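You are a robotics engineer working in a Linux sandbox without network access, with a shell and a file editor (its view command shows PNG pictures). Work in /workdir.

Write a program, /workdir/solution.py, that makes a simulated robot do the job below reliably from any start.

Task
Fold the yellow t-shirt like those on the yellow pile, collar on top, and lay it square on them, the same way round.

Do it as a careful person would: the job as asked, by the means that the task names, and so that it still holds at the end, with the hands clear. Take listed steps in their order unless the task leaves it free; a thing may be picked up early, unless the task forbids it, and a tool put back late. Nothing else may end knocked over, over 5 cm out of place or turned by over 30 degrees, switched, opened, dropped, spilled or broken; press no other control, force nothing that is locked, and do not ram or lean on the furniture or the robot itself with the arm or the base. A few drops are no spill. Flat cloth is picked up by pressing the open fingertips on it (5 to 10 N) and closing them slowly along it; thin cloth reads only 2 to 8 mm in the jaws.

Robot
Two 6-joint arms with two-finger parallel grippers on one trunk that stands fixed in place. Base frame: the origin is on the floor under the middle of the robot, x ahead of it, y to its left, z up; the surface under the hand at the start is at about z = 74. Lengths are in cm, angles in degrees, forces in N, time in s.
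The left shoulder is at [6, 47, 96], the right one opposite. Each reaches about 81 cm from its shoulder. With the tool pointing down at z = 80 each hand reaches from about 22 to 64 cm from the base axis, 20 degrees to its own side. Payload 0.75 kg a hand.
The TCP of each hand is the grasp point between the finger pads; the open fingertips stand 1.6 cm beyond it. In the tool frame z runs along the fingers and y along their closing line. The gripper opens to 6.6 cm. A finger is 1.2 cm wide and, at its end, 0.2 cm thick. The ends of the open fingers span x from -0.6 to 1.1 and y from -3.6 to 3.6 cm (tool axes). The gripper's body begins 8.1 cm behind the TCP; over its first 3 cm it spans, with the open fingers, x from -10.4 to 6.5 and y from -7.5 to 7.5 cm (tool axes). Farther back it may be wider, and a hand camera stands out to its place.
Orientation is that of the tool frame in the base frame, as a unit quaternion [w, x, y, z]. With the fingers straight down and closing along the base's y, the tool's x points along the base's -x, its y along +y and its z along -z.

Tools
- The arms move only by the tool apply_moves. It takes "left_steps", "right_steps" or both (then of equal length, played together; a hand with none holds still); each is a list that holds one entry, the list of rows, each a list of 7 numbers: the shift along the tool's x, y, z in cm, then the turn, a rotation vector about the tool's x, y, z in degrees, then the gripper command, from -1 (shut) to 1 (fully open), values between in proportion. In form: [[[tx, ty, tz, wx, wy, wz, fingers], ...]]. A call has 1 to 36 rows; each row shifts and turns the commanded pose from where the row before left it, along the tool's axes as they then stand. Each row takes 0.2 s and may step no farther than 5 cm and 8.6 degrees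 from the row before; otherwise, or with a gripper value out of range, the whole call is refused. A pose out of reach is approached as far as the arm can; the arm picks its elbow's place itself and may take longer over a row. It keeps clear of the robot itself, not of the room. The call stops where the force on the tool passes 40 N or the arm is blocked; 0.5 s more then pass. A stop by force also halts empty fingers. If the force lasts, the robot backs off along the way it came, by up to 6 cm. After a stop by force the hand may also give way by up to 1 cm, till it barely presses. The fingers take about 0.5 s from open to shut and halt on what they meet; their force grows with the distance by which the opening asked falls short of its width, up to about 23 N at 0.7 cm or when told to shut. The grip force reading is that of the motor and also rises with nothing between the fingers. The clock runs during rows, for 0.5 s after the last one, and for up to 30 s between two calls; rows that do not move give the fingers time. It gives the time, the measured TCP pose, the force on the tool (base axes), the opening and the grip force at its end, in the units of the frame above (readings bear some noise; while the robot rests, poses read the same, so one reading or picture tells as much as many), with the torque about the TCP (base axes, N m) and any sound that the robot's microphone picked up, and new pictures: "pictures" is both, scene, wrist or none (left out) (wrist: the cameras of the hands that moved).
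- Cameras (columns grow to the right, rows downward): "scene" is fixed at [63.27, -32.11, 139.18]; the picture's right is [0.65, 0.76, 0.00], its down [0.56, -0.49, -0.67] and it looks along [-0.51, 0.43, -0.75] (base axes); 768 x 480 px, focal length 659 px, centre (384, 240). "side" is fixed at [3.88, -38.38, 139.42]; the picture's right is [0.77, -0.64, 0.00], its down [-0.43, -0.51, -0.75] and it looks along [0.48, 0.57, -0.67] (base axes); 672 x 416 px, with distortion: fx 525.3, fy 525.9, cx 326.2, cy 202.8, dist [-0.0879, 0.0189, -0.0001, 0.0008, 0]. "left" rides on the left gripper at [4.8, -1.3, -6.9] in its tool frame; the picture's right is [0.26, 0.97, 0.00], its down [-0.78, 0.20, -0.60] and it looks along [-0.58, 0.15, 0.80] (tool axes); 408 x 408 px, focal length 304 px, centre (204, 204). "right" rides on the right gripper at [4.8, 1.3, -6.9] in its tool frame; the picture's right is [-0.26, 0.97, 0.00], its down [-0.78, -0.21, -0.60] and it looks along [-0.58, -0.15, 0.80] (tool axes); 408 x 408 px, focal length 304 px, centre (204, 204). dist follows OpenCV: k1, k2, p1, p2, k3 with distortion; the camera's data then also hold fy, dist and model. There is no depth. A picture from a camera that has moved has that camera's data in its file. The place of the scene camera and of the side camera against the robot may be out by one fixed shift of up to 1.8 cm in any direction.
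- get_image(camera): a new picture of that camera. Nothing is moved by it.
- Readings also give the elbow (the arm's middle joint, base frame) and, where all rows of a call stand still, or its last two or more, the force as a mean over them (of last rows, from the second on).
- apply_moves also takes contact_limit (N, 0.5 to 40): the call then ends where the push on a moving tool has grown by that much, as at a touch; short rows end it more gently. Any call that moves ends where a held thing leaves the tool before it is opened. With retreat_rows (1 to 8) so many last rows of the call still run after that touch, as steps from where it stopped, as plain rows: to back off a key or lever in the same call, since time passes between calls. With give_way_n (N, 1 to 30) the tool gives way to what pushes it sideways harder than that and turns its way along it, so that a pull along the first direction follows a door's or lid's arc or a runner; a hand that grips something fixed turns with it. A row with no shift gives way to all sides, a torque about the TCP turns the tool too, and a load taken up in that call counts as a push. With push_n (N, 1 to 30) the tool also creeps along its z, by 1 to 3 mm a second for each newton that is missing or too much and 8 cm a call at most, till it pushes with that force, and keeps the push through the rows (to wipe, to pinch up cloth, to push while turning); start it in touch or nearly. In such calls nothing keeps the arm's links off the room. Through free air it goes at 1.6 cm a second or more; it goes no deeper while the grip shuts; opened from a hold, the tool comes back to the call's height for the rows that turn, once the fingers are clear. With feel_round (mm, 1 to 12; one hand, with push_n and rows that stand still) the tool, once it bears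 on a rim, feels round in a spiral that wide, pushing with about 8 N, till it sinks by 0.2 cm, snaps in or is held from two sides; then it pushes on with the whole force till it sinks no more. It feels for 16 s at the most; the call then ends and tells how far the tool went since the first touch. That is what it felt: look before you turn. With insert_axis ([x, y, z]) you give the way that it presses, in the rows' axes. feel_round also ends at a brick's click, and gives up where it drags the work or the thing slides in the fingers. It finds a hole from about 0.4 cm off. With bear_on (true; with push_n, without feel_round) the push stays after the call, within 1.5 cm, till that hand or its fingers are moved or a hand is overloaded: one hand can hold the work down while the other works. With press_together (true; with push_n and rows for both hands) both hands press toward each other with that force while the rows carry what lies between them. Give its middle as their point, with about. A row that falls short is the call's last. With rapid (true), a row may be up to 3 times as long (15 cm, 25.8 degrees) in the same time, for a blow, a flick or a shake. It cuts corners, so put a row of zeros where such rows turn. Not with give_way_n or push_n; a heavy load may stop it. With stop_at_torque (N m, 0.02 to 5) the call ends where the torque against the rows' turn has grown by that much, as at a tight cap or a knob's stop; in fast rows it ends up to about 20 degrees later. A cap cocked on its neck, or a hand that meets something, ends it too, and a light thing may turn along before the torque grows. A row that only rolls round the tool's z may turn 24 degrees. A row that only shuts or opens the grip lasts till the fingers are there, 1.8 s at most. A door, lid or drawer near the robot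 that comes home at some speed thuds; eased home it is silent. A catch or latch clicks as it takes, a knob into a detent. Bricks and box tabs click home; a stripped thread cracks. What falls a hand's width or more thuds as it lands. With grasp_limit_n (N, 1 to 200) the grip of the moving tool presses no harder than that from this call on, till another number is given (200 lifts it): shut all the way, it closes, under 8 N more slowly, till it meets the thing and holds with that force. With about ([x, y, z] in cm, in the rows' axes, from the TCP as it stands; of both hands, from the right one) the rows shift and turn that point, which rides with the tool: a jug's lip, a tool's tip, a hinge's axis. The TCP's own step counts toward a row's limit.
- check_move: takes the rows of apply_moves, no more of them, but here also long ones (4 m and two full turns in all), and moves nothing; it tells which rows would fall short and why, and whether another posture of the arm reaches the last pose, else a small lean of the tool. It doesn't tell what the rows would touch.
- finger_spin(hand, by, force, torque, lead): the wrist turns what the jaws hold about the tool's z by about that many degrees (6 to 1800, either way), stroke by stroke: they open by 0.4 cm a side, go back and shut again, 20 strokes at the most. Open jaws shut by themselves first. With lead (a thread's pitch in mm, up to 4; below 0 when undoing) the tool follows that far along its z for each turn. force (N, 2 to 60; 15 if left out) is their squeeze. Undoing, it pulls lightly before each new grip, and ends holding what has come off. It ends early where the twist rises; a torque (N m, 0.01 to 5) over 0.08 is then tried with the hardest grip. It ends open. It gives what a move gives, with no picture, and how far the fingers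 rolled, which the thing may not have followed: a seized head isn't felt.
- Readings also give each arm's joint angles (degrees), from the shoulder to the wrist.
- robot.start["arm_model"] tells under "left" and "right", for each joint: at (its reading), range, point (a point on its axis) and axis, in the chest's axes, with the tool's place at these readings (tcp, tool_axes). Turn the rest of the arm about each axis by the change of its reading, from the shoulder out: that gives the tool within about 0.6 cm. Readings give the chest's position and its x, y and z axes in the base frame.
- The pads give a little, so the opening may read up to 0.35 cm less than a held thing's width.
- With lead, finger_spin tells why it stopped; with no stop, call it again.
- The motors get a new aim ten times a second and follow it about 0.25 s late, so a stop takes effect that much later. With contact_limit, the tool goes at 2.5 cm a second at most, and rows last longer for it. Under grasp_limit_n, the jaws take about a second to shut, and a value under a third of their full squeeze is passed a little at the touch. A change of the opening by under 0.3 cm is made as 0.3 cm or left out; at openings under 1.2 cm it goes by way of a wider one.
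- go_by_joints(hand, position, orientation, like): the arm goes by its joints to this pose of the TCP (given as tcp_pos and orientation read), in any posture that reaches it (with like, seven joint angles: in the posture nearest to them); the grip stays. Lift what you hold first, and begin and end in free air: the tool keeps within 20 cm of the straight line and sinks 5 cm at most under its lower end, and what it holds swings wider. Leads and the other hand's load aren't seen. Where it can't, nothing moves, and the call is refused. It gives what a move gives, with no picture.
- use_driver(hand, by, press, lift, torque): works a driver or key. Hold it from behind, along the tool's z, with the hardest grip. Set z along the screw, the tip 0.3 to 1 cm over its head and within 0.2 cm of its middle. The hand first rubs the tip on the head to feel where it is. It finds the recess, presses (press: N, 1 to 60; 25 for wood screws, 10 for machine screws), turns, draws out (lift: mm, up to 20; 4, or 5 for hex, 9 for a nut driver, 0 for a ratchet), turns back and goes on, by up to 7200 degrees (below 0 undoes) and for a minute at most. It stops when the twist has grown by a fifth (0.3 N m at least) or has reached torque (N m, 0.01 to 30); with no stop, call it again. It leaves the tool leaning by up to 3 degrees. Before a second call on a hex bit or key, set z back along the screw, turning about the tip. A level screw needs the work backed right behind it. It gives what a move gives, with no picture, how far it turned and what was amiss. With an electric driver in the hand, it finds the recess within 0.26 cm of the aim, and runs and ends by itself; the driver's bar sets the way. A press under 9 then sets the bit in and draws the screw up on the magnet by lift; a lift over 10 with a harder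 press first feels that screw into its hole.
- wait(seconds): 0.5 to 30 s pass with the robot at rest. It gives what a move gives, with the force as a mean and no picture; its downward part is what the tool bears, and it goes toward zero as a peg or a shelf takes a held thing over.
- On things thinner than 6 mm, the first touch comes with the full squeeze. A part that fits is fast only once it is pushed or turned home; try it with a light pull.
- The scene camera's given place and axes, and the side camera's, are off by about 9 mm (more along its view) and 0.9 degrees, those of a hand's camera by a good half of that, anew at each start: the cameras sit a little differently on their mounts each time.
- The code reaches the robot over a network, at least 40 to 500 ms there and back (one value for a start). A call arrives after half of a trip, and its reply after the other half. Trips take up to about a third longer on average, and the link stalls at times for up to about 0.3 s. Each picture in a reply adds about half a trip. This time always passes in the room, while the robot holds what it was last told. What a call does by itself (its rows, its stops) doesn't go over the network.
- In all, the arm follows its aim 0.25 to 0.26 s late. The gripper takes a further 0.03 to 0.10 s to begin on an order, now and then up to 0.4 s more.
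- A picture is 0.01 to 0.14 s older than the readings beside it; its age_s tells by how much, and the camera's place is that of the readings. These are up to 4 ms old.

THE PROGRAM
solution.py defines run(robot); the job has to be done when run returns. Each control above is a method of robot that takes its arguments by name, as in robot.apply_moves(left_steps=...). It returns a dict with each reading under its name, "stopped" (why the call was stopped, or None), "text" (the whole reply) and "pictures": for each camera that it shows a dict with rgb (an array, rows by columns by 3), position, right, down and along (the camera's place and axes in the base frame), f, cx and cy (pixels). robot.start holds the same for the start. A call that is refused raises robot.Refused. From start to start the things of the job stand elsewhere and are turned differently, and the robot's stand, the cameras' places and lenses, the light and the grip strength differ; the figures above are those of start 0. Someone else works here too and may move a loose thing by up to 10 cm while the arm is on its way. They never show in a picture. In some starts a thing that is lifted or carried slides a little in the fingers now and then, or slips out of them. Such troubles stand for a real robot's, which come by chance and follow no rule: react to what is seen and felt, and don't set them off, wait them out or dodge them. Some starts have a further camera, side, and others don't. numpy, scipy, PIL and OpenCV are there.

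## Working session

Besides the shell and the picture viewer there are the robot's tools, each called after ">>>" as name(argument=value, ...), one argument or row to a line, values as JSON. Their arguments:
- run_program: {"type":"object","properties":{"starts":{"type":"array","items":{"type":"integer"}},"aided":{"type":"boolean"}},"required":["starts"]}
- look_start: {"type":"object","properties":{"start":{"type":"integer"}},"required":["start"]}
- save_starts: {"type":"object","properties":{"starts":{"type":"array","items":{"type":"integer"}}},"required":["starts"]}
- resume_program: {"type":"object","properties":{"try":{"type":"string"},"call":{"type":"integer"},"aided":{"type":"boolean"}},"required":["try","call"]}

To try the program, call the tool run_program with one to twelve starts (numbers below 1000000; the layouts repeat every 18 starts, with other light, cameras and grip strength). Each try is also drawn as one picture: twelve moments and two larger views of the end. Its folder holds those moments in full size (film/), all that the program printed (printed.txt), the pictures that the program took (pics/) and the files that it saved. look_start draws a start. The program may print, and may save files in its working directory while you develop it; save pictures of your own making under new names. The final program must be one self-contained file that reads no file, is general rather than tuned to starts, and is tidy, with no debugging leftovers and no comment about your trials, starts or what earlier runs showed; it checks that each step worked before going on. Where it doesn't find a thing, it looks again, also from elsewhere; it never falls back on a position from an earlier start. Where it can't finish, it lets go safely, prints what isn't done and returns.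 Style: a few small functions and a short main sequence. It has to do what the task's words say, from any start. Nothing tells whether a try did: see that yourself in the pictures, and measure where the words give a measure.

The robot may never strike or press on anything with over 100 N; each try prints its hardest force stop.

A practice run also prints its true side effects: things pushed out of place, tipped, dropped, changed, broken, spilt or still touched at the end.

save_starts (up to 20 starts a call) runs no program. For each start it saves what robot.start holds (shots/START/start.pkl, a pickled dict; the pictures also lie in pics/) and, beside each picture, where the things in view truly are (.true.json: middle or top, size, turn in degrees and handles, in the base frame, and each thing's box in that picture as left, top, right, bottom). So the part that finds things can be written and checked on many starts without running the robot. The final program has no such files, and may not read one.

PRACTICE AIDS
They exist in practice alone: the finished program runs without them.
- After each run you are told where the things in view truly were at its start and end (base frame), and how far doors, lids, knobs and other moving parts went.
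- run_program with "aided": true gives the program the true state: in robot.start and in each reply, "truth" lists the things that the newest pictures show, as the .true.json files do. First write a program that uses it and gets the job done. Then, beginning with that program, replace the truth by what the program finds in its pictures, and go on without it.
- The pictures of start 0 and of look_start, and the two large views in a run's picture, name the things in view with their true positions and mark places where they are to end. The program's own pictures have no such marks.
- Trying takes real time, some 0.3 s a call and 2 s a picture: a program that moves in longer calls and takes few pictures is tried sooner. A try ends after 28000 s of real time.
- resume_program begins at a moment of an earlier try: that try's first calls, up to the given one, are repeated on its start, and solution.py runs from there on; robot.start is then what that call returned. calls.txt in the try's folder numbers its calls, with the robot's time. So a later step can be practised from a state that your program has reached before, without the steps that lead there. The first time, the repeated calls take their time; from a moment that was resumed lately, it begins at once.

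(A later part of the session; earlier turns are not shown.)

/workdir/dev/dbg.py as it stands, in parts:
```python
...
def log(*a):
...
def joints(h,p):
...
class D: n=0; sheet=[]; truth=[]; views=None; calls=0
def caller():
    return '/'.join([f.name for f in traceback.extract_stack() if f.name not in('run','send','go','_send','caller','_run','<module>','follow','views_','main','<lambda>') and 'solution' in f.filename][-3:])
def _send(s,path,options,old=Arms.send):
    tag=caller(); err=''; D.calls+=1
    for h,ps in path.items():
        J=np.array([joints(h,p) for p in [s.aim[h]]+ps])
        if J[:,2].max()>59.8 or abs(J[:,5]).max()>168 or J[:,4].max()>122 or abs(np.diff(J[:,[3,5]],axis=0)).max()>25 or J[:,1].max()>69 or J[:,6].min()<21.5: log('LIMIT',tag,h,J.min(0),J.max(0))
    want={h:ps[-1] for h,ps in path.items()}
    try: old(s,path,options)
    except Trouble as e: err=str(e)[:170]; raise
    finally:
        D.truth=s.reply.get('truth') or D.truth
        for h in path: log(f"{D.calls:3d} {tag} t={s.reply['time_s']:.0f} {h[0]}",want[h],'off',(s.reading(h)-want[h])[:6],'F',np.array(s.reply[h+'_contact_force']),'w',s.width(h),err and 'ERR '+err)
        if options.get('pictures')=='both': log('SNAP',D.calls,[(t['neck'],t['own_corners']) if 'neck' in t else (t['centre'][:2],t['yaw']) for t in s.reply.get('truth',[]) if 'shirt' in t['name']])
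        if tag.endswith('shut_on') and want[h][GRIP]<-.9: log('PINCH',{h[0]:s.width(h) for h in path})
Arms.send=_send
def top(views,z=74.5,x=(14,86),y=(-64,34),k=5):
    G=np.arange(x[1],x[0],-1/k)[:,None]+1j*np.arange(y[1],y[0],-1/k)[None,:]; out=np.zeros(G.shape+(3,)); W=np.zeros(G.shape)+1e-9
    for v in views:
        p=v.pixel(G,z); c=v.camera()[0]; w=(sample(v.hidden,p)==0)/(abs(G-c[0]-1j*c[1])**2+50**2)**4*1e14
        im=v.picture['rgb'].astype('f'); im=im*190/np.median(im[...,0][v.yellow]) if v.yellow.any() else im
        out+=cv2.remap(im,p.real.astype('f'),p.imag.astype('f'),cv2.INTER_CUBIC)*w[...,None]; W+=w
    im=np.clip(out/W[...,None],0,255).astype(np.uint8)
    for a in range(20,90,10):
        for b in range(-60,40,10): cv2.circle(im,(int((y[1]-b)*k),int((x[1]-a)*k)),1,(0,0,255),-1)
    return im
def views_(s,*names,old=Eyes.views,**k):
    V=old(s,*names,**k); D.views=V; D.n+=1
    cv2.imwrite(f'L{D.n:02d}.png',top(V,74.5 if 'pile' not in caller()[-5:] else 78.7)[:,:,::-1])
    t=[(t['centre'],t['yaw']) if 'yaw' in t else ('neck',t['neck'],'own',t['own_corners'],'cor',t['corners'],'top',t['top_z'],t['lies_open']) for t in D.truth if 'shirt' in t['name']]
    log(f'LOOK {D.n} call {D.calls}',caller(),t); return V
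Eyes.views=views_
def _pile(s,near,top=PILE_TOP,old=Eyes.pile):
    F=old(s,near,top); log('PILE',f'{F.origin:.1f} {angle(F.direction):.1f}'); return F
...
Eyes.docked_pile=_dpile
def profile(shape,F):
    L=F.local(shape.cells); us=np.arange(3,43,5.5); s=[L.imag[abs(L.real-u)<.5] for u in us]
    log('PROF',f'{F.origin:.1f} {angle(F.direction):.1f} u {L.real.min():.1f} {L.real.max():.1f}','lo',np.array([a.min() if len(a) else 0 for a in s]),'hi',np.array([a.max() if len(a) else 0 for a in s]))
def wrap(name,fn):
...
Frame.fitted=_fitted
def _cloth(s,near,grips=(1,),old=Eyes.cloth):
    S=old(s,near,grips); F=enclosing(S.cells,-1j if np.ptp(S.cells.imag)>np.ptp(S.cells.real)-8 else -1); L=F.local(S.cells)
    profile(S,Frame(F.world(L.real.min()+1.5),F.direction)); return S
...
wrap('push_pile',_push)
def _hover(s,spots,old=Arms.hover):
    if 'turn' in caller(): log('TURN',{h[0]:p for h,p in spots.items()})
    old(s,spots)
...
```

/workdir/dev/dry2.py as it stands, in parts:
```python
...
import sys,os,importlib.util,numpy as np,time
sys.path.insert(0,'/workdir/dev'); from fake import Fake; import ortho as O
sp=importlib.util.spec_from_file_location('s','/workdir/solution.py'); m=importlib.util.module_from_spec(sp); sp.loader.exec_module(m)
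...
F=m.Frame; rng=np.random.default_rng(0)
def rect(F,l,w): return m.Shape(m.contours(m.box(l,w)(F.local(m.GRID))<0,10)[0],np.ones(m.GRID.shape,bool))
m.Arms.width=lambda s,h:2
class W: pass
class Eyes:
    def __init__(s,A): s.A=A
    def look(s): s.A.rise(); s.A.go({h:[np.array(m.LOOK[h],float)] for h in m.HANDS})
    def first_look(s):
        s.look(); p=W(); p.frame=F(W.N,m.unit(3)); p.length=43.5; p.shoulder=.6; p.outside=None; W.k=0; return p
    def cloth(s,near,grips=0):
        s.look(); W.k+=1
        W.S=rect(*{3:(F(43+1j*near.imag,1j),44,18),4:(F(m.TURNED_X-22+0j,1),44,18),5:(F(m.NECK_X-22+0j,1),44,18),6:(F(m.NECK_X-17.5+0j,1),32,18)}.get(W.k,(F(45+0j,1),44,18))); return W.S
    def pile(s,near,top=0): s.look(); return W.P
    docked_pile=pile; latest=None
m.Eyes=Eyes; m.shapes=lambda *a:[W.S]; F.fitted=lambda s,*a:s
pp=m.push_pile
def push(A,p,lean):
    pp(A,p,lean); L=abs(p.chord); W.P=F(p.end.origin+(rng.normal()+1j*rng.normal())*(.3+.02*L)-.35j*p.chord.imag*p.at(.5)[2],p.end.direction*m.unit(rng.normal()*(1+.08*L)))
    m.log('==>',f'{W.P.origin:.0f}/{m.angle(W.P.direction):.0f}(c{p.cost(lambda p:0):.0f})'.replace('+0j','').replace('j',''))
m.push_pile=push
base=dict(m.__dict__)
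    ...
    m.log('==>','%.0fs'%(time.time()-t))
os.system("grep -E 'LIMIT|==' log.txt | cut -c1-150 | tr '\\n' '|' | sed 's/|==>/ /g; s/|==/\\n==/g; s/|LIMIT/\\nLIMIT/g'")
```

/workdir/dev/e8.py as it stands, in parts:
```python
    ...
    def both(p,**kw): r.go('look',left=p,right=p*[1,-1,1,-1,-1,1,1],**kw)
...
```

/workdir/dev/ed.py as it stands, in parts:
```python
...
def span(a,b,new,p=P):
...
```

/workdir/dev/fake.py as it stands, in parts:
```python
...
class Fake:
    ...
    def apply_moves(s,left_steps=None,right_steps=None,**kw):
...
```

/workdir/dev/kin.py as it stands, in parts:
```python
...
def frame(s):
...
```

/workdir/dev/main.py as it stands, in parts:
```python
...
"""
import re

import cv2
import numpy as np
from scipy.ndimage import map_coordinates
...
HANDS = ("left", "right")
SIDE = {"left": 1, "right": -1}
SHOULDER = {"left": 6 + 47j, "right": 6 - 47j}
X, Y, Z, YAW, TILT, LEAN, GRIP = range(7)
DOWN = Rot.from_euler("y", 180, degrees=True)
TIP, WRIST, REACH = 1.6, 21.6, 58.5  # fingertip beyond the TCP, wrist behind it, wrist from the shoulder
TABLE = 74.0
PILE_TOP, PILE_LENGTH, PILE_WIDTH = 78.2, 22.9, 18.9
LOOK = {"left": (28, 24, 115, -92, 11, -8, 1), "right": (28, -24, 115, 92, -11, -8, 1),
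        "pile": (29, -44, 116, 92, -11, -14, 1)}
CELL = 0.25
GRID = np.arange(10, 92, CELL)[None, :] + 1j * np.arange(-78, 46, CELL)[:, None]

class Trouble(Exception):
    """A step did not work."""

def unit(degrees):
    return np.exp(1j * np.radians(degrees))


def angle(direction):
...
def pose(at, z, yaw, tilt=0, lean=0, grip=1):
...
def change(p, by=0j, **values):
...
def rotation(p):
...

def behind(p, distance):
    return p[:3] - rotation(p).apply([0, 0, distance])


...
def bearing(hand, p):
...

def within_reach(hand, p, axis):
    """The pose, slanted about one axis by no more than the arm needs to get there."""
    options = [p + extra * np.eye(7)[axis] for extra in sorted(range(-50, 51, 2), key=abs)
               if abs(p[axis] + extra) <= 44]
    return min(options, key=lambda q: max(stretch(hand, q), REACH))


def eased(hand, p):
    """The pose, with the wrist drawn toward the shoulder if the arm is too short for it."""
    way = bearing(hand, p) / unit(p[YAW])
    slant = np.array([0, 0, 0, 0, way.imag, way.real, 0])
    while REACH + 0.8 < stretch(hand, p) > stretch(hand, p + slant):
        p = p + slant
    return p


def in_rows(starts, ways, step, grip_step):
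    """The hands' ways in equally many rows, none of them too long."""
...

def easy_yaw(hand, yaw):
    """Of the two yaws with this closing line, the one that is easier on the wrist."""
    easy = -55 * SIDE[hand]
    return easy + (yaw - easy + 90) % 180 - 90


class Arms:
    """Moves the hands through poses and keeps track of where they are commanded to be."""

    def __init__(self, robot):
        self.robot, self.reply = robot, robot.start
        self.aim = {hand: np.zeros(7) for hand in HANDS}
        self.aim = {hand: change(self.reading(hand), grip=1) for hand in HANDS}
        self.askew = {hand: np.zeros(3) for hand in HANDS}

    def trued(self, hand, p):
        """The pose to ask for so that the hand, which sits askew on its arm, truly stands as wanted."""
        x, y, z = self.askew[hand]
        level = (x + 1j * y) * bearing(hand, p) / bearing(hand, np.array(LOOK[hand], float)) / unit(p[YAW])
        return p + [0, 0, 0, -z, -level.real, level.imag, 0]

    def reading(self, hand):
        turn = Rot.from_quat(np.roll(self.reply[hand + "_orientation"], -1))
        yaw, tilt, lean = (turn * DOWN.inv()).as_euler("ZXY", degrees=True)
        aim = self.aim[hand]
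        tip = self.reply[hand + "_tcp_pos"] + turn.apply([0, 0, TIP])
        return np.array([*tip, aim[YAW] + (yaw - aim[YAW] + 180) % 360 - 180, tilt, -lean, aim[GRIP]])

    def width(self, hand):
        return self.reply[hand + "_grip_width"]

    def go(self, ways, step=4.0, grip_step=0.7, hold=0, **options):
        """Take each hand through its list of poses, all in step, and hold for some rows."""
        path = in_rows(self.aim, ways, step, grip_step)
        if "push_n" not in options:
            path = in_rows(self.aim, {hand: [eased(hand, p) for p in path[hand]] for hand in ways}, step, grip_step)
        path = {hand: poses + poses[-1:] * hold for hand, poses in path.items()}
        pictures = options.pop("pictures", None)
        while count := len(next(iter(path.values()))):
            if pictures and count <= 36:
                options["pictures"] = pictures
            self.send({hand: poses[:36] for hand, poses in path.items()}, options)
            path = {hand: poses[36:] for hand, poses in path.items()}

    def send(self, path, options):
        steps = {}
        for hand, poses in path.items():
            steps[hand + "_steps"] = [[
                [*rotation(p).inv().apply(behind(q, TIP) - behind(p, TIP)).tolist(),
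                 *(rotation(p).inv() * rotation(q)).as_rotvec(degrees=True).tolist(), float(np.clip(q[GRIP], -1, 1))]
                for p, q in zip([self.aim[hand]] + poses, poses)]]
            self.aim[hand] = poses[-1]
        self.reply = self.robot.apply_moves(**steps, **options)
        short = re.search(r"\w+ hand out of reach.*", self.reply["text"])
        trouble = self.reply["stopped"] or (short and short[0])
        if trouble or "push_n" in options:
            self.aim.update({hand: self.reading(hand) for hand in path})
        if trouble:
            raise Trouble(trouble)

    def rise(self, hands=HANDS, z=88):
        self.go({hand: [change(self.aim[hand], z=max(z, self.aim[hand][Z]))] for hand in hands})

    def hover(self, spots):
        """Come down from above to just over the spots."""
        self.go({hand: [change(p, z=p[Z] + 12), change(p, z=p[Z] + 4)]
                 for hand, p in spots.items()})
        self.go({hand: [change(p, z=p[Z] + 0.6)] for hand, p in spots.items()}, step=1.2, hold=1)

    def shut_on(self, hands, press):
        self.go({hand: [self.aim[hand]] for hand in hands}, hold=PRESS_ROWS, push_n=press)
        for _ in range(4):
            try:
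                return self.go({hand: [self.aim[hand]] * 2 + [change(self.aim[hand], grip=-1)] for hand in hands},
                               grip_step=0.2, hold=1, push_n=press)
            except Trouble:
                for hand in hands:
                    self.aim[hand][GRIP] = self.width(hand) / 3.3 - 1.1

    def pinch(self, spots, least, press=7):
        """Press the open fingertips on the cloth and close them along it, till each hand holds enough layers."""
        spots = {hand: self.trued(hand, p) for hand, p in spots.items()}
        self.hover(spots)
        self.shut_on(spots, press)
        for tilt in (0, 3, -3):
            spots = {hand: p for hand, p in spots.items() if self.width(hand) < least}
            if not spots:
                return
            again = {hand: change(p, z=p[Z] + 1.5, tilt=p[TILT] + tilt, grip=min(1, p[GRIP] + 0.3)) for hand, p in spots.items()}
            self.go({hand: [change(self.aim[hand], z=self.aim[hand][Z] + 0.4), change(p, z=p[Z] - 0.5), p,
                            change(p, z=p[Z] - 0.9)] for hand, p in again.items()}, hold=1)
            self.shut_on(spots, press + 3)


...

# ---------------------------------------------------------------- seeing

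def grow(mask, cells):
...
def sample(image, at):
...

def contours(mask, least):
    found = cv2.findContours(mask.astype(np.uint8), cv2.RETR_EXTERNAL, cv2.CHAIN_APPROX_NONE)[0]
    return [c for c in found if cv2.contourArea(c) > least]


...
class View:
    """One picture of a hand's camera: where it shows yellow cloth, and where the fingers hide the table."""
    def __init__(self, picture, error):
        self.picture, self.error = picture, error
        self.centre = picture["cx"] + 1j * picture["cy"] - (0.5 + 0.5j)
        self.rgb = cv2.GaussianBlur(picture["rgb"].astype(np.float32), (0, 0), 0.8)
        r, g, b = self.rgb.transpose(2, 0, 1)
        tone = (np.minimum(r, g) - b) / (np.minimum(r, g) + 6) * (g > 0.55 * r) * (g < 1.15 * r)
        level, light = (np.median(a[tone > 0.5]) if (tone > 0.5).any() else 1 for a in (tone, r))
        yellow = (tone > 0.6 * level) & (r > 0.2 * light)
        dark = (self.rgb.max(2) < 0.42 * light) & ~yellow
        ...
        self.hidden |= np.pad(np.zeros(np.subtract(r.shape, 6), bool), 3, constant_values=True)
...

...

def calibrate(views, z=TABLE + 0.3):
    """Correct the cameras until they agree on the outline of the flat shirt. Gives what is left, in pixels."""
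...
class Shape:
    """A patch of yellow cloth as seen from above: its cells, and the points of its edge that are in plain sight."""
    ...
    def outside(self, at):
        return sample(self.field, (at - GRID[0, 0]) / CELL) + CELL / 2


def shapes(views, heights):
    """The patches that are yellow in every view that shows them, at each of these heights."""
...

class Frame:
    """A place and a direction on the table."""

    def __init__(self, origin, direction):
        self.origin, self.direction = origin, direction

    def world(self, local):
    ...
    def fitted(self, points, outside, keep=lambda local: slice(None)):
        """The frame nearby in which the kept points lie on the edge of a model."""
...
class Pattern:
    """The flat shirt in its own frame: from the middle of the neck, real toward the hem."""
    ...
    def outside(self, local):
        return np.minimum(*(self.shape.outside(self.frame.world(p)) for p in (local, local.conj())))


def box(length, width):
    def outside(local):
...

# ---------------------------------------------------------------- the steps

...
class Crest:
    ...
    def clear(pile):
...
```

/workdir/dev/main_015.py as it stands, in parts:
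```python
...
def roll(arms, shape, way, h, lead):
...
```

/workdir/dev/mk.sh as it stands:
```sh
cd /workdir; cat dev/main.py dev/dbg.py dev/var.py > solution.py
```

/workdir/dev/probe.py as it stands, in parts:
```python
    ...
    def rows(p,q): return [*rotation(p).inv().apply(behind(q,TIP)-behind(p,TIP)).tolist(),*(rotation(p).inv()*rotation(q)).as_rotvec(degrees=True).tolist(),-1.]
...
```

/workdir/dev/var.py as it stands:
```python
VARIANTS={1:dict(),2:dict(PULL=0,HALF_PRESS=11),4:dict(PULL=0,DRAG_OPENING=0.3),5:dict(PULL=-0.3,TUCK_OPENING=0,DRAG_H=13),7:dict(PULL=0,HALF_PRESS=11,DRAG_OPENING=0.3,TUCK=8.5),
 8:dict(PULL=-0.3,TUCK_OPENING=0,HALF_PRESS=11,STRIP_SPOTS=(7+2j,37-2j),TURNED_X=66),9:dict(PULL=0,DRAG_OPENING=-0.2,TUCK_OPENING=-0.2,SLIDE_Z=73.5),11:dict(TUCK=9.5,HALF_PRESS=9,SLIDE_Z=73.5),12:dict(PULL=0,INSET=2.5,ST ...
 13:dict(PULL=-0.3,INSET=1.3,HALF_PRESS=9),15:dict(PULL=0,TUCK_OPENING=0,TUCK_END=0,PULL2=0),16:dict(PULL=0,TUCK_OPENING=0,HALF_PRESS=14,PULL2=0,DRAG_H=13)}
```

```bash
cd /workdir && python3 - <<'E'
import sys; sys.path.insert(0,'/workdir/dev'); from ed import *
span('import re','import cv2','import re\nfrom contextlib import contextmanager, suppress\n\n')
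span('SHOULDER =','CELL =','''SHOULDER = {"left": 6 + 47j, "right": 6 - 47j}
X, Y, Z, YAW, TILT, LEAN, GRIP = range(7)
DOWN = Rot.from_euler("y", 180, degrees=True)
TIP, WRIST = 1.6, 21.6  # the fingertip beyond the TCP and the wrist behind the fingertip
SHOULDER_Z, LINK, REACH = 96, 30.3, 58.5  # the wrist keeps within REACH of the shoulder
TABLE = 74.0
PILE_TOP, PILE_LENGTH, PILE_WIDTH = 78.2, 22.9, 18.9
LOOK = {"left": (28, 24, 115, -92, 11, -8, 1), "right": (28, -24, 115, 92, -11, -8, 1),
        "pile": (29, -44, 116, 92, -11, -14, 1)}
''')
rep('''def unit(degrees):''','''def tries(failure, count=3):
    """A few goes at a step, which is to leave the loop once it has worked."""
    yield from range(count)
    raise Trouble(failure)


def unit(degrees):''')
span('def behind(','def within_reach','''def posed(tip, turn, like):
    """The pose with this fingertip and rotation; its grip and its whole turns of yaw are those of another."""
    yaw, tilt, lean = (turn * DOWN.inv()).as_euler("ZXY", degrees=True)
    return np.array([*tip, like[YAW] + (yaw - like[YAW] + 180) % 360 - 180, tilt, -lean, like[GRIP]])


def behind(p, distance):
    return p[:3] - rotation(p).apply([0, 0, distance])


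def wrist(hand, p):
    """The wrist's place, from the shoulder."""
    return behind(p, WRIST) - [SHOULDER[hand].real, SHOULDER[hand].imag, SHOULDER_Z]


def stretch(hand, p):
    """How far the arm has to reach for a pose; a low wrist, which strains the shoulder, counts as farther."""
    place = wrist(hand, p)
    return np.linalg.norm(place) + max(0, -place[Z] - 1) * 0.5


def wrist_axes(hand, p):
    """The axes of the arm's last three joints."""
    place, tool = wrist(hand, p), rotation(p).apply([0, 0, 1])
    below = np.cross(place, np.cross(place, [0, 0, 1]))
    forearm = place / 2 + below / np.linalg.norm(below) * np.sqrt(max(0, LINK ** 2 - place @ place / 4))
    axes = np.array([forearm, np.cross(forearm, tool), tool])
    return axes / np.linalg.norm(axes, axis=1, keepdims=True)


''')
rep("way = bearing(hand, p) / unit(p[YAW])","way = unit(angle(wrist(hand, p) @ [1, 1j, 0]) - p[YAW])")
span('class Arms:','# ---------------------------------------------------------------- seeing','''class Arms:
    """Moves the hands through poses and keeps track of where they are commanded to be."""

    def __init__(self, robot):
        self.robot, self.reply = robot, robot.start
        self.aim = {hand: self.reading(hand, pose(0j, 0, 0)) for hand in HANDS}
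        self.wrist_offsets = {hand: np.zeros(3) for hand in HANDS}
        self.holding = {}

    def reading(self, hand, like):
        turn = Rot.from_quat(np.roll(self.reply[hand + "_orientation"], -1))
        return posed(self.reply[hand + "_tcp_pos"] + turn.apply([0, 0, TIP]), turn, like)

    def width(self, hand):
        return self.reply[hand + "_grip_width"]

    def trued(self, hand, p):
        """The pose to ask for so that the hand truly stands as wanted, though its wrist joints read wrong."""
        error = Rot.from_rotvec(self.wrist_offsets[hand] @ wrist_axes(hand, p), degrees=True)
        return posed(p[:3], error.inv() * rotation(p), p)

    def go(self, ways, step=4.0, grip_step=0.7, hold=0, **options):
        """Take each hand through its list of poses, all in step, and hold for some rows."""
        path = in_rows(self.aim, ways, step, grip_step)
        if "push_n" not in options:
            path = {hand: [eased(hand, p) for p in poses] for hand, poses in path.items()}
        path = {hand: poses + poses[-1:] * hold for hand, poses in path.items()}
        for _ in tries("an arm cannot follow its way", 8):
            path = in_rows(self.aim, path, step, grip_step)
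            done = self.send({hand: poses[:36] for hand, poses in path.items()}, options)
            path = {hand: poses[done:] for hand, poses in path.items()}
            if not any(path.values()):
                return

    def send(self, path, options):
        """One call of the robot. Gives the number of rows that are done with."""
        steps = {hand + "_steps": [[row(p, q) for p, q in zip([self.aim[hand]] + poses, poses)]]
                 for hand, poses in path.items()}
        try:
            self.reply = self.robot.apply_moves(**steps, **options)
        except self.robot.Refused as refusal:
            raise Trouble(refusal) from None
        short = re.search(r"hand out of reach.*?row (\\d+).*?short by ([\\d.]+) cm", self.reply["text"])
        for hand, poses in path.items():
            astray = self.reply["stopped"] or short or "push_n" in options
            last = poses[min(int(short[1]), len(poses)) - 1] if short else poses[-1]
            self.aim[hand] = self.reading(hand, last) if astray else last
        if self.reply["stopped"] or short and float(short[2]) > 2:
            raise Trouble(self.reply["stopped"] or "a pose is out of reach")
        return int(short[1]) if short else 36

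    def follow(self, ways, **options):
        self.go({hand: [self.trued(hand, p) for p in way] for hand, way in ways.items()}, **options)

    def rise(self, hands=HANDS, z=88):
        self.go({hand: [change(self.aim[hand], z=max(z, self.aim[hand][Z]))] for hand in hands})

    def hover(self, spots):
        """Come down from above to just over the spots."""
        self.follow({hand: [change(p, z=p[Z] + 12), change(p, z=p[Z] + 4)] for hand, p in spots.items()})
        self.follow({hand: [change(p, z=p[Z] + 0.6)] for hand, p in spots.items()}, step=1.2, hold=1)

    def shut_on(self, hands, press):
        """Press down and shut the fingers. Cloth that shifts between them ends a call early."""
        self.go({hand: [self.aim[hand]] for hand in hands}, hold=5, push_n=press)
        for _ in range(4):
            with suppress(Trouble):
                return self.go({hand: [self.aim[hand]] * 2 + [change(self.aim[hand], grip=-1)] for hand in hands},
                               grip_step=0.2, hold=1, push_n=press)
            for hand in hands:
                self.aim[hand][GRIP] = self.width(hand) / 3.3 - 1.1

    def pinch(self, spots, least, press=7):
        """Press the open fingertips on the cloth and close them along it, till each hand holds enough layers."""
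        self.hover(spots)
        self.holding = spots
        self.shut_on(spots, press)
        for tilt in (0, 3, -3):
            again = {hand: change(p, z=p[Z] + 1.5, tilt=p[TILT] + tilt, grip=min(1, p[GRIP] + 0.3))
                     for hand, p in spots.items() if not least <= self.width(hand) < 1.5}
            if not again:
                return
            self.go({hand: [change(self.aim[hand], z=self.aim[hand][Z] + 0.4)] for hand in again})
            self.follow({hand: [change(p, z=p[Z] - 0.5), p, change(p, z=p[Z] - 0.9)] for hand, p in again.items()}, hold=1)
            self.shut_on(again, press + 3)
        if min(map(self.width, spots)) < 0.1:
            raise Trouble("a hand gets no hold of the cloth")

    def release(self, ways):
        self.follow(ways, step=2.5)
        self.holding = {}

    def let_go(self):
        """Put down what the hands hold where they took it up, and take them clear."""
        with suppress(Trouble):
            if self.holding:
                self.follow({hand: [change(p, z=p[Z] + 1.5, grip=-1)] for hand, p in self.holding.items()}, step=2)
        self.holding = {}
        with suppress(Trouble):
            self.go({hand: [change(self.aim[hand], grip=max(0, self.aim[hand][GRIP]))] for hand in HANDS})
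        with suppress(Trouble):
            self.rise()

    @contextmanager
    def guard(self):
        """If a move goes wrong, let go, so that the step can look at what came of it."""
        try:
            yield
        except Trouble as trouble:
            print("A move was cut short:", trouble)
            self.let_go()


''')
rep('''def easy_yaw(''','''def row(p, q):
    """The robot's row from one pose to the next."""
    back = rotation(p).inv()
    return [*back.apply(behind(q, TIP) - behind(p, TIP)).tolist(),
            *(back * rotation(q)).as_rotvec(degrees=True).tolist(), float(np.clip(q[GRIP], -1, 1))]


def easy_yaw(''')
# ---- seeing
rep('''        yellow = (tone > 0.6 * level)''','''        self.hue = g / (r + 6)
        yellow = (tone > 0.6 * level)''')
rep('''def contours(''','''def on_grid(image, at):
    return sample(image, (at - GRID[0, 0]) / CELL)


def contours(''')
rep('''        return sample(self.field, (at - GRID[0, 0]) / CELL) + CELL / 2
''','''        return on_grid(self.field, at) + CELL / 2

    def breadth(self, direction):
        return np.ptp(np.percentile((self.cells / direction).imag, (0.3, 99.7)))
''')
span('def shapes(','class Frame:','''def from_above(views, heights):
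    """The cells that are yellow in every view that shows them, at each of these heights, and those shown at all."""
    yellow, seen = np.ones(GRID.shape, bool), np.zeros(GRID.shape, bool)
    for view in views:
        for z in heights:
            pixel = view.pixel(GRID, z)
            shown = sample(view.hidden, pixel) == 0
            yellow &= ~shown | (sample(view.yellow, pixel) > 0.5)
            seen |= shown
    return yellow & seen, seen


def shapes(views, heights):
    yellow, seen = from_above(views, heights)
    return [Shape(outline, seen) for outline in contours(grow(~grow(~yellow, 2), 2), 120 / CELL ** 2)]


''')
rep('''    """A place and a direction on the table."""

    def __init__(self, origin, direction):
        self.origin, self.direction = origin, direction
''','''    """A place and a direction on the table, or arrays of them."""

    def __init__(self, origin, direction):
        self.origin, self.direction = origin, direction

    def __getitem__(self, index):
        return Frame(*(a[index] for a in np.broadcast_arrays(self.origin, self.direction)))

    def near(self, other, distance, degrees):
        return abs(self.origin - other.origin) < distance and abs(angle(self.direction / other.direction)) < degrees
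''')
span('def box(','# ---------------------------------------------------------------- the steps','''    def locate(self, shape):
        """The frame of the flat shirt."""
        frames = [Frame(shape.middle - self.frame.local(self.shape.middle) * d, d) for d in unit(np.arange(0, 360, 5))]
        rough = min(frames, key=lambda frame: abs(self.outside(frame.local(shape.edge))).mean())
        return rough.fitted(shape.edge, self.outside)

    def locate_by_half(self, shape, frame):
        """The frame of the shirt, found by the half that still lies flat."""
        local = frame.local(shape.cells)
        rough = Frame(frame.world(local.real.max() - self.length + 1j * (local.imag.max() - self.half_span)), frame.direction)
        return rough.fitted(shape.edge, self.outside, lambda local: local.imag > -5)


class Strip:
    """The shirt with its sides folded under: a frame on its middle line at the neck, real toward the hem."""

    def __init__(self, cells, toward=-1, part=(4, 40)):
        (x, y), size, turn = cv2.minAreaRect(np.c_[cells.real, cells.imag].astype(np.float32))
        direction = unit(turn + 90 * np.argmax(size))
        self.frame = Frame(x + 1j * y, direction * np.copysign(1, (direction / toward).real))
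        for _ in range(2):
            local = self.frame.local(cells)
            along = local.real[abs(local.imag) < 1.5]
            self.length = np.ptp(along)
            stations = np.arange(part[0], min(part[1], self.length - 2))
            if len(stations) < 5:
                raise Trouble("the shirt has crumpled")
            sides = np.array([np.percentile(local.imag[abs(local.real - along.min() - u) < 0.5], (0, 100)) for u in stations])
            slope, offset = theilslopes(sides.mean(1), stations, method="joint")[:2]
            self.frame = Frame(self.frame.world(along.min() + 1j * offset), self.frame.direction * unit(angle(1 + 1j * slope)))
            self.width = np.median(np.ptp(sides, axis=1))

    def across(self, u):
        """The frame at this distance from the neck, real toward the neck."""
        return Frame(self.frame.world(u), -self.frame.direction)


def match_pile(views, guess, top, sweep=45):
    """The frame near a guess in which a box of the pile's size is yellow inside and not outside, and how well."""
    yellow, seen = from_above(views, [TABLE + 1, top - 0.3])
    image = cv2.GaussianBlur(np.where(seen, yellow - 0.5, 0), (0, 0), 1.25 / CELL)
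    normal, along = np.repeat([1, 1j, -1, -1j], 9), np.tile(np.linspace(-0.85, 0.85, 9), 4)
    edge = normal * (1 + 1j * along)
    edge = (edge.real * (PILE_LENGTH - 0.7) + 1j * edge.imag * (PILE_WIDTH - 1.2)) / 2  # its rim is rounded
    x, y, turn = (a.reshape(-1, 1) for a in np.meshgrid(*[np.linspace(-1, 1, 15)] * 3))
    for reach, sweep in ((12, sweep), (3, 15), (1, 4)):
        frames = Frame(guess.origin + reach * (x + 1j * y), guess.direction * unit(sweep * turn))
        scores = (on_grid(image, frames.world(edge - 1.5 * normal)) - on_grid(image, frames.world(edge + 1.5 * normal))).mean(1)
        guess = frames[scores.argmax(), 0]
    return guess, scores.max()


def toward_collar(view, pile):
    """The pile's frame with real toward the collar, which is the end away from the print."""
    local = np.arange(-9, 9.1, 0.2)[:, None] + 1j * np.arange(-6, 6.1, 0.2)
    pixel = view.pixel(pile.world(local), PILE_TOP)
    shown = sample(view.hidden, pixel) == 0
    hue = sample(view.hue, pixel)[shown]
    printed = np.average(local.real[shown], weights=(hue - np.median(hue)) ** 2 + 1e-9)
    return Frame(pile.origin, -pile.direction if printed > 1.5 else pile.direction)


class Eyes:
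    """Looks through the hands' cameras from fixed poses, where their errors stay the same."""

    def __init__(self, arms):
        self.arms = arms
        self.errors = {name: np.zeros(6) for name in LOOK}

    def views(self, names, swing=0, grips=(1,)):
        """Views from the named poses, swung about the shoulders. Shut fingers hide another part than open ones."""
        hands = {name: "left" if name == "left" else "right" for name in names}
        spots = {}
        for name, hand in hands.items():
            x, y, z, yaw, tilt, lean, _ = LOOK[name]
            spots[hand] = pose(SHOULDER[hand] + (x + 1j * y - SHOULDER[hand]) * unit(swing), z, yaw + swing, tilt, lean)
        self.arms.rise(spots)
        views = []
        for grip in grips:
            self.arms.go({hand: [change(p, grip=grip)] for hand, p in spots.items()}, hold=3, pictures="wrist")
            views += [View(self.arms.reply["pictures"][hand], swung(self.errors[name], swing)) for name, hand in hands.items()]
        return views

    def search(self, thing, names, swing=0, grips=(1,)):
        """Views from the usual place and then, as long as more are asked for, from beside it."""
        for attempt in tries(f"{thing} is not to be seen"):
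            yield self.views(names, swing + (0, 10, -10)[attempt], grips)

    def first_look(self):
        """Calibrate the cameras and the wrists on the flat shirt, and take its pattern."""
        for attempt in tries("no flat yellow shirt is to be seen"):
            swing = (0, 10, -10)[attempt]
            views = self.views(["pile"], swing) + self.views(HANDS, swing)
            if calibrate(views) < 4 and (found := shapes(views[1:], [TABLE + 0.3])):
                break
        self.errors = {name: swung(view.error, -swing) for name, view in zip(("pile", *HANDS), views)}
        for hand in HANDS:
            axes = wrist_axes(hand, np.array(LOOK[hand], float))
            self.arms.wrist_offsets[hand] = np.linalg.solve(axes.T, self.errors[hand][3:])
        return Pattern(max(found, key=lambda shape: shape.area))

    def cloth(self, grips=(1,)):
        for views in self.search("the shirt", HANDS, grips=grips):
            if found := [shape for shape in shapes(views, [TABLE + 0.6]) if abs(shape.middle.imag) < 25]:
                return max(found, key=lambda shape: shape.area)

    def first_pile(self):
        for views in self.search("the pile", ["pile"], -10):
            for shape in sorted(shapes(views, [TABLE + 1, PILE_TOP - 0.3]), key=lambda shape: -shape.area):
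                pile, score = match_pile(views, Frame(shape.middle, 1), PILE_TOP, 90)
                if score > 0.4 and pile.origin.imag < -20:
                    return toward_collar(views[0], pile)

    def pile(self, guess, top, grips=(1,)):
        """The pile's frame, and the views that show it."""
        swing = np.clip(angle(guess.origin - SHOULDER["right"]) - 18, -18, 0)
        names, swing = (HANDS, 0) if guess.origin.imag > -27 else (["pile"], swing)
        for views in self.search("the pile", names, swing, grips):
            pile, score = match_pile(views, guess, top)
            if score > 0.3:
                return pile, views


''')
rep('''local.conj())))


    def locate(''','''local.conj())))

    def locate(''')
rep('''def calibrate(''','''def swung(error, degrees):
    """A camera's errors of place and direction, once its arm has swung about the shoulder."""
    return Rot.from_euler("z", degrees, degrees=True).apply(error.reshape(2, 3)).ravel()


def calibrate(''')
span('# ---------------------------------------------------------------- the steps',None,'''# ---------------------------------------------------------------- handling the shirt

def slide(arms, ways, z):
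    """Press the fingertips on the cloth and slide it along the hands' ways."""
    ways = {hand: [change(p, z=z) for p in way] for hand, way in ways.items()}
    arms.hover({hand: change(way[0], z=max(z + 0.6, TABLE + 0.5)) for hand, way in ways.items()})
    arms.follow({hand: way[:1] for hand, way in ways.items()}, step=0.8, hold=1)
    arms.follow({hand: way[1:] for hand, way in ways.items()}, step=2.5, hold=1)
    arms.rise(z=TABLE + 6)


def turn_cloth(arms, shirt, goal, spots, z):
    """Slide the cloth by two of its own points from one frame to another, keeping it taut between them."""
    middle, turn = np.mean(spots), angle(goal.direction / shirt.direction)
    shift = goal.world(middle) - shirt.world(middle)
    frames = [Frame(shirt.world(middle) + shift * t, shirt.direction * unit(turn * t)) for t in np.linspace(0, 1, 13)]
    spread = 1 + np.minimum(1, np.linspace(0, 3, 13)) * PULL / abs(spots[0] - middle)
    tracks = [np.array([f.world((spot - middle) * k) for f, k in zip(frames, spread)]) for spot in spots]
    ways = {}
    for hand, track in zip(HANDS, sorted(tracks, key=lambda track: -track.imag.mean())):
        outward = track - SHOULDER[hand]
        far = abs(outward).argmax()
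        twist = turn * (np.arange(13) - far) / 12
        yaw = easy_yaw(hand, angle(outward[far]) + twist[6]) - twist[6]
        for share in (1, 0.8, 0.6, 0.4, 0.2):
            ways[hand] = [within_reach(hand, pose(at, TABLE + 0.5, yaw + share * a, grip=2 * share - 1))
                          for at, a in zip(track, twist)]
            if max(stretch(hand, p) for p in ways[hand]) < REACH + 0.8:
                break
    slide(arms, ways, z)


PULL, SLIDE_Z, STRIP_Z, SHOVE_Z, SPREAD = 0.35, TABLE - 0.3, TABLE - 0.05, TABLE + 0.3, 1.0
SPOTS, STRIP_SPOTS, HALF, TAPER, TURNED_X, NECK_X, SHOVE_U = (5.5 + 8j, 37 - 8.5j), (10 + 0.5j, 36 - 1j), {-1: 6.9, 1: 9.9}, 0.4, 69, 80.5, 19.5
LEANS = {-1: -10, 1: 28}
FOLD = [(2, 5, 10), (14, 18.5, 32), (14, 18.5, 32), (11, 16, 32), (4, 8, 30), (0.5, 4, 24), (-1.5, 1.3, 14)]
DOCK_X, RIDE, LEAN_OUT, BACK_LEAN, PUSH_STEP, SAG = 31.5, 2, 6, 9, 1.5, 0.6
TUCK_OPENING, INSET, TENSION, HALF_LEANS, HALF_PRESS, LEAST = 0.3, 1.4, 0.3, (22, 23), 9, 0.15
TUCK, TUCK_END, DRAG_H, DRAG_OPENING, SPLAY, MIDDLE, END, BIAS = 9.5, -0.5, 11, 0, 20, 20, -9.2, 0.5
SNAP = {}


def fold_side(arms, pattern, shirt, side):
    """Lift the shirt along a fold line till its side hangs free, and lay it down with the side beneath."""
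    outward, along = 1j * side * shirt.direction, shirt.direction
    spots = {}
    for hand, u, v in (("left", pattern.shoulder + 3.5, HALF[side]), ("right", pattern.length - 2, HALF[side] - TAPER)):
        spots[hand] = pose(shirt.world(u + 1j * side * v), TABLE + 0.3, angle(along * SIDE[hand]), lean=LEANS[side], grip=0)

    def ways(points):
        def crest(hand, inward, height, tilt, grip=-1):
            return change(spots[hand], -inward * outward - 0.5 * SIDE[hand] * along, z=TABLE + height,
                          tilt=-side * SIDE[hand] * tilt, grip=grip)
        return {hand: [crest(hand, *point) for point in points] for hand in HANDS}

    arms.pinch(spots, 0.24)
    arms.follow(ways(FOLD), step=2.2, hold=1)
    arms.release(ways([(-1.5, 1.4, 14, -0.3), (-3, 4.3, 9, -0.3), (-1.5, 12, 0, 0)]))


class Crest:
    """Both hands on the strip near its two edges, on a line across it."""

    def __init__(self, arms, width, splay=0):
        self.arms, self.half, self.splay = arms, width / 2 - INSET, splay

    def poses(self, frame, forward, z, tilt=0, grip=-1):
        leans = dict(zip(HANDS, HALF_LEANS))
        return {hand: within_reach(hand, pose(frame.world(forward + 1j * SIDE[hand] * self.half), z,
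                                              angle(frame.direction) - (90 - self.splay) * SIDE[hand], -SIDE[hand] * tilt,
                                              leans[hand], grip)) for hand in HANDS}

    def ways(self, frame, floor, points):
        poses = [self.poses(frame, forward, floor + z, *rest) for forward, z, *rest in points]
        return {hand: [both[hand] for both in poses] for hand in HANDS}

    def take(self, frame, opening):
        self.arms.pinch(self.poses(frame, 0, TABLE + 1, 0, opening), LEAST, HALF_PRESS)
        self.half += TENSION

    def follow(self, frame, floor, points, **options):
        self.arms.follow(self.ways(frame, floor, points), **options)

    def release(self, frame, floor, forward, z, tilt, away):
        self.arms.release(self.ways(frame, floor, [(forward, z + 0.1, tilt, -0.2), (forward + away, z + 3, tilt, -0.2),
                                                   (forward + away, 12, tilt, -0.2)]))


def shove(arms, strip):
    """Slide the strip lengthwise away from the robot. Its drag draws the hands together, so they spread."""
    crest, start = Crest(arms, strip.width - 2.3, SPLAY), strip.across(SHOVE_U)
    shift = NECK_X - SHOVE_U - start.origin
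    shift = shift.real + 1j * np.clip(shift.imag, -2, 2)
    turn = np.clip(-angle(start.direction), -6, 6)
    poses = []
    for t in np.linspace(0, 1, 7):
        poses.append(crest.poses(Frame(start.origin + shift * t, start.direction * unit(turn * t)), 0, SHOVE_Z, 0, 1))
        crest.half += SPREAD * (0.4 if t < 0.1 else 0.12)
    slide(arms, {hand: [both[hand] for both in poses] for hand in HANDS}, SHOVE_Z)


def tuck(arms, strip):
    """Lift the strip near its hem till the hem hangs free, and lay it down with the hem beneath."""
    line, crest = strip.across(strip.length - TUCK), Crest(arms, strip.width)
    crest.take(line, TUCK_OPENING)
    t, e = TUCK, TUCK_END
    crest.follow(line, TABLE, [(1, 4, -10), (t + 1 + e, t + 2.5, -32)], step=2, hold=1)
    crest.follow(line, TABLE, [(t + e, t, -32), (5 + e, 0.6 * t, -25), (1.5 + e, 3.2, -15), (e, 1.8, -5)], step=2, hold=1)
    crest.release(line, TABLE, e, 1.8, -5, -0.7)


def drag_onto(arms, strip, way, pile):
    """Take the strip by its middle, roll that over the tucked end and draw it across the pile, collar trailing."""
    line, crest = strip.across(MIDDLE), Crest(arms, strip.width, SPLAY)
    pile = Frame(pile.world(1j * BIAS), pile.direction)
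    crest.take(line, DRAG_OPENING)
    crest.follow(line, TABLE, [(way * (unit(a).real - 1), 1.5 + way * unit(a).imag, -15) for a in (12, 35, 60)], step=1.6, **SNAP)
    end = END + max(0, 22 - min(p[X] for p in crest.poses(pile, END, PILE_TOP).values()))
    crest.follow(pile, PILE_TOP, [(12, max(DRAG_H, way - 3), -15), (5, DRAG_H, -10), (end + 0.7 * (DRAG_H - 2.4), DRAG_H, 0)], step=1.6, **SNAP)
    crest.follow(pile, PILE_TOP, [(end, 2.4, 12)], step=1.4, hold=1, **SNAP)
    crest.release(pile, PILE_TOP, end, 2.4, 12, 0)


# ---------------------------------------------------------------- sliding the pile

class Push:
    """A push of the pile by one of its sides, along the arc from one frame to another. The frames may be arrays."""

    def __init__(self, start, end):
        self.start, self.end = start, end
        self.turn = angle(end.direction / start.direction)
        chord = (end.origin - start.origin) / start.direction / unit(self.turn / 2) + 1e-6
        self.side = unit(90 * np.round(angle(chord) / 90))
        self.chord = chord / self.side
        self.depth = np.where(abs(self.side.imag) > 0.5, PILE_WIDTH, PILE_LENGTH) / 2
        self.room = (PILE_WIDTH + PILE_LENGTH) / 2 - self.depth - 5.5
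        self.offset = -(self.depth * self.chord.imag + 120 * np.radians(self.turn)) / np.maximum(self.chord.real, 4)

    def at(self, t):
        """The pile's frame, the fingertips' place and their heading after a share of the push."""
        arc = self.chord * t * np.sinc(self.turn * t / 360) / np.sinc(self.turn / 360) * unit(self.turn * t / 2)
        pile = Frame(self.start.world(arc * self.side), self.start.direction * unit(self.turn * t))
        tips = pile.world(self.side * (1j * np.clip(self.offset, -self.room, self.room) - self.depth - 0.5))
        return pile, tips, pile.direction * self.side

    def strain(self, hand):
        """How far the push takes a hand too near the robot or too far from its shoulder."""
        strain = 0
        for t in (0, 0.5, 1):
            _, tips, heading = self.at(t)
            outward = tips - 2 * heading * (t == 0) - SHOULDER[hand]
            radial = (outward / heading).real / abs(outward)
            faults = (2 * (18.5 + 2 * heading.real - outward.real), (abs(outward) - 57 - 3 * radial) / 2,
                      radial * (radial > 0) * (33 - abs(outward)) / 4)
            strain = strain + sum(np.maximum(0, fault) ** 2 for fault in faults)
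        return strain

    def cost(self, intrusion):
        """How awkward and how unsure the push is."""
        cost = (3 + (self.chord.real / 27) ** 4 + (self.chord.imag / 1.2) ** 2 + (self.offset / self.room) ** 4
                + (self.turn / 40) ** 4 + np.minimum(*map(self.strain, HANDS)))
        for pile in (self.at(0.5)[0], self.end):
            cost = cost + np.maximum(0, 30.5 - pile.origin.real) ** 2 + np.maximum(0, intrusion(pile)) ** 2
        return cost

    def way(self, hand, lean):
        """The hand's poses. An arm that stretches out sags, so it is asked to rise as it does."""
        t = np.r_[0, np.linspace(0, 1, int(abs(self.chord) / 1.5) + 2)]
        _, tips, heading = self.at(t)
        tips[0] -= 2 * heading[0]
        outward = tips - SHOULDER[hand]
        radial = max(0, np.mean((outward / heading).real / abs(outward)))
        yaw, lean = angle(heading[0]) + self.turn * t, lean + 4 * radial
        yaw -= 360 * np.round((yaw - angle(outward)).mean() / 360)
        if abs(yaw - angle(outward)).max() > 160:
            yaw, lean = yaw - 180 * np.sign((yaw - angle(outward)).mean()), -lean
        rise = SAG * radial ** 2 * np.minimum(1, abs(tips - tips[0]) / 4)
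        return [within_reach(hand, pose(at, TABLE + 0.6 + z, a, lean=lean)) for at, z, a in zip(tips, rise, yaw)]


def plan_push(pile, goal, slack, intrusion):
    """The first of the one, two or three pushes that bring the pile most surely to the goal, give or take a turn."""
    sides, lengths, bends = (a.ravel() for a in np.meshgrid(unit(90 * np.arange(4)), np.arange(3, 32, 2.5),
                                                            np.linspace(-2.4, 2.4, 9)))
    turns = np.clip(lengths * bends, -45, 45)
    shifts = sides * lengths * unit(turns / 2)
    misses = np.linspace(-slack, slack, 5)[:, None]
    goals = Frame(goal.origin, goal.direction * unit(misses))

    def cost(start, end):
        return Push(start, end).cost(intrusion)

    def last_cost(start):
        push = Push(start, goals)
        return push.cost(intrusion) + (push.chord.real / 18) ** 2 + (push.turn / 25) ** 2 + (misses / 8) ** 2

    after = Frame(pile.world(shifts), pile.direction * unit(turns))
    before = Frame(goals.world(shifts), goals.direction * unit(turns))
    first, last = cost(pile, after), last_cost(before)
    firsts, lasts = first <= np.percentile(first, 30), last <= np.percentile(last, 20)
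    after, first, before, last = after[firsts], first[firsts], before[lasts], last[lasts]
    by_after = first + np.minimum(last_cost(after).min(0), (cost(after[:, None], before) + last).min(1))
    options = ((last_cost(pile)[:, 0], goals[:, 0]), (by_after, after), (cost(pile, before) + last, before))
    totals, ends = min(options, key=lambda option: option[0].min())
    return Push(pile, ends[totals.argmin()])


def push_pile(arms, push, lean):
    """Come down beside the pile and push it with the fingertips riding lightly on the table."""
    hand = min(reversed(HANDS), key=push.strain)
    way = push.way(hand, lean)
    arms.hover({hand: way[0]})
    arms.go({hand: [arms.aim[hand]]}, hold=3, push_n=RIDE)
    sunk = arms.aim[hand][Z] - way[0][Z]
    arms.follow({hand: [change(p, z=p[Z] + sunk) for p in way[1:]]}, step=PUSH_STEP, hold=1, push_n=RIDE)
    arms.go({hand: [change(arms.aim[hand], -2 * push.at(1)[2], z=max(TABLE + 2, arms.aim[hand][Z]))]})


class Pile:
    """The pile of folded shirts: where it stood, and where it was seen last."""

    def __init__(self, arms, eyes):
        self.arms, self.eyes, self.top = arms, eyes, PILE_TOP
        self.home = self.frame = eyes.first_pile()

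    def look(self, guess=None, grips=(1,)):
        self.frame, self.views = self.eyes.pile(guess or self.frame, self.top, grips)

    def slide(self, goal, slack, lean, arrived, intrusion=lambda pile: -1):
        """Push the pile and look at it, till it has arrived. It is kept from going beyond its own place."""
        for count in tries("the pile does not get to its place", 9):
            if arrived(self.frame, count):
                return
            push = plan_push(self.frame, goal, slack,
                             lambda pile: np.maximum(intrusion(pile), (self.home.origin.imag - 2 - pile.origin.imag) / 2))
            guess = push.at(0.5)[0]
            with self.arms.guard():
                push_pile(self.arms, push, lean)
                guess = push.end
            self.look(guess)

    def cloth(self):
        """The yellow cells on and beside the pile, in its frame."""
        found = shapes(self.views, [TABLE + 0.6])
        return self.frame.local(np.concatenate([s.cells for s in found if abs(s.middle - self.frame.origin) < 45]))


# ---------------------------------------------------------------- the steps

def turn_crosswise(arms, eyes, pattern):
    """Turn the shirt's collar to the left, so that each hand reaches one end of the side folds."""
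    shirt = pattern.frame
    y = shirt.world(pattern.length / 2).imag
    goal = Frame(45.3 + 1j * (y + np.clip(1 - y, -4.5, 4.5) + pattern.length / 2), -1j)
    for _ in tries("the shirt does not turn crosswise"):
        with arms.guard():
            turn_cloth(arms, shirt, goal, SPOTS, SLIDE_Z)
        shirt = pattern.locate(eyes.cloth())
        if shirt.near(goal, 5, 10):
            return shirt


def fold_sides(arms, eyes, pattern, shirt):
    for side, breadth in ((-1, pattern.half_span + 13), (1, PILE_WIDTH + 4.5)):
        for _ in tries("a side does not fold under"):
            with arms.guard():
                fold_side(arms, pattern, shirt, side)
            shape = eyes.cloth()
            folded = shape.breadth(shirt.direction) < breadth
            if folded and side > 0:
                return Strip(shape.cells, shirt.direction)
            shirt = pattern.locate_by_half(shape, shirt)
            if folded:
                break


def turn_collar_away(arms, eyes, strip):
    goal = Frame(TURNED_X + 0j, unit(177))
    for _ in tries("the folded shirt does not turn"):
        with arms.guard():
            turn_cloth(arms, strip.frame, goal, STRIP_SPOTS, STRIP_Z)
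        strip = Strip(eyes.cloth((-1, 1)).cells, -1 - 1j)
        if strip.frame.near(goal, 7, 15):
            return strip


def make_room(arms, eyes, strip):
    for _ in tries("the folded shirt does not slide out"):
        with arms.guard():
            shove(arms, strip)
        strip = Strip(eyes.cloth((-1, 1)).cells, part=(15, 42))
        if strip.frame.origin.real > NECK_X - 3.5:
            return strip


def tuck_hem(arms, eyes, strip):
    length = strip.length
    for _ in tries("the hem does not tuck under"):
        with arms.guard():
            tuck(arms, strip)
        strip = Strip(eyes.cloth((-1, 1)).cells, part=(4, 26))
        if strip.length < length - TUCK / 2:
            return strip


def fetch_pile(pile, strip):
    """Slide the pile in between the robot and the shirt."""
    dock = Frame(DOCK_X + 1j * strip.frame.world(strip.length + 10).imag, (-strip.frame.direction) ** 0.5)

    def intrusion(frame):
        corners = [strip.frame.local(frame.world((x * PILE_LENGTH + 1j * y * PILE_WIDTH) / 2)) for x in (1, -1) for y in (1, -1)]
        return np.max([np.minimum(strip.length + 2 - c.real, strip.width / 2 + 3 - abs(c.imag)) for c in corners], 0)

    def arrived(frame, count):
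        return frame.near(dock, 4 + 0.2 * count, 12 + count) and dock.local(frame.origin).imag > -2

    pile.slide(dock, 4, LEAN_OUT, arrived, intrusion)


def lay_on_pile(arms, pile, way):
    pile.look(grips=(-1, 1))
    for _ in tries("the shirt does not get onto the pile"):
        cells = pile.cloth()
        cells = cells[cells.real > PILE_LENGTH / 2 + 3.5]
        if len(cells) == 0 or cells.real.max() < PILE_LENGTH / 2 + MIDDLE + 3:
            raise Trouble("the shirt lies only partly on the pile")
        with arms.guard():
            drag_onto(arms, Strip(pile.frame.world(cells), part=(4, 26)), way, pile.frame)
        pile.top = PILE_TOP + 1
        pile.look(grips=(-1, 1))
        if np.percentile(pile.cloth().real, 99) < PILE_LENGTH / 2 + 6:
            return


def put_pile_back(pile):
    pile.slide(pile.home, 14, BACK_LEAN, lambda frame, count: frame.near(pile.home, 2.4 + 0.15 * count, 17 + count))


def run(robot):
    arms = Arms(robot)
    eyes = Eyes(arms)
    try:
        pattern = eyes.first_look()
        shirt = turn_crosswise(arms, eyes, pattern)
        strip = fold_sides(arms, eyes, pattern, shirt)
        strip = turn_collar_away(arms, eyes, strip)
        strip = make_room(arms, eyes, strip)
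        strip = tuck_hem(arms, eyes, strip)
        pile = Pile(arms, eyes)
        try:
            fetch_pile(pile, strip)
            lay_on_pile(arms, pile, strip.length - MIDDLE)
        finally:
            put_pile_back(pile)
    except Trouble as trouble:
        arms.let_go()
        print("Not done:", trouble)
''')
span('def within_reach','def eased','''def within_reach(hand, p):
    """The pose, leaning by no more than the arm needs to get there."""
    leans = [p[LEAN] + extra for extra in sorted(range(-50, 51, 2), key=abs)]
    options = [change(p, lean=lean) for lean in leans if abs(lean) <= 44]
    return min(options, key=lambda q: max(stretch(hand, q), REACH))


''')
# ---- debug layer
P='/workdir/dev/dbg.py'
span('def caller','def top(','''def caller():
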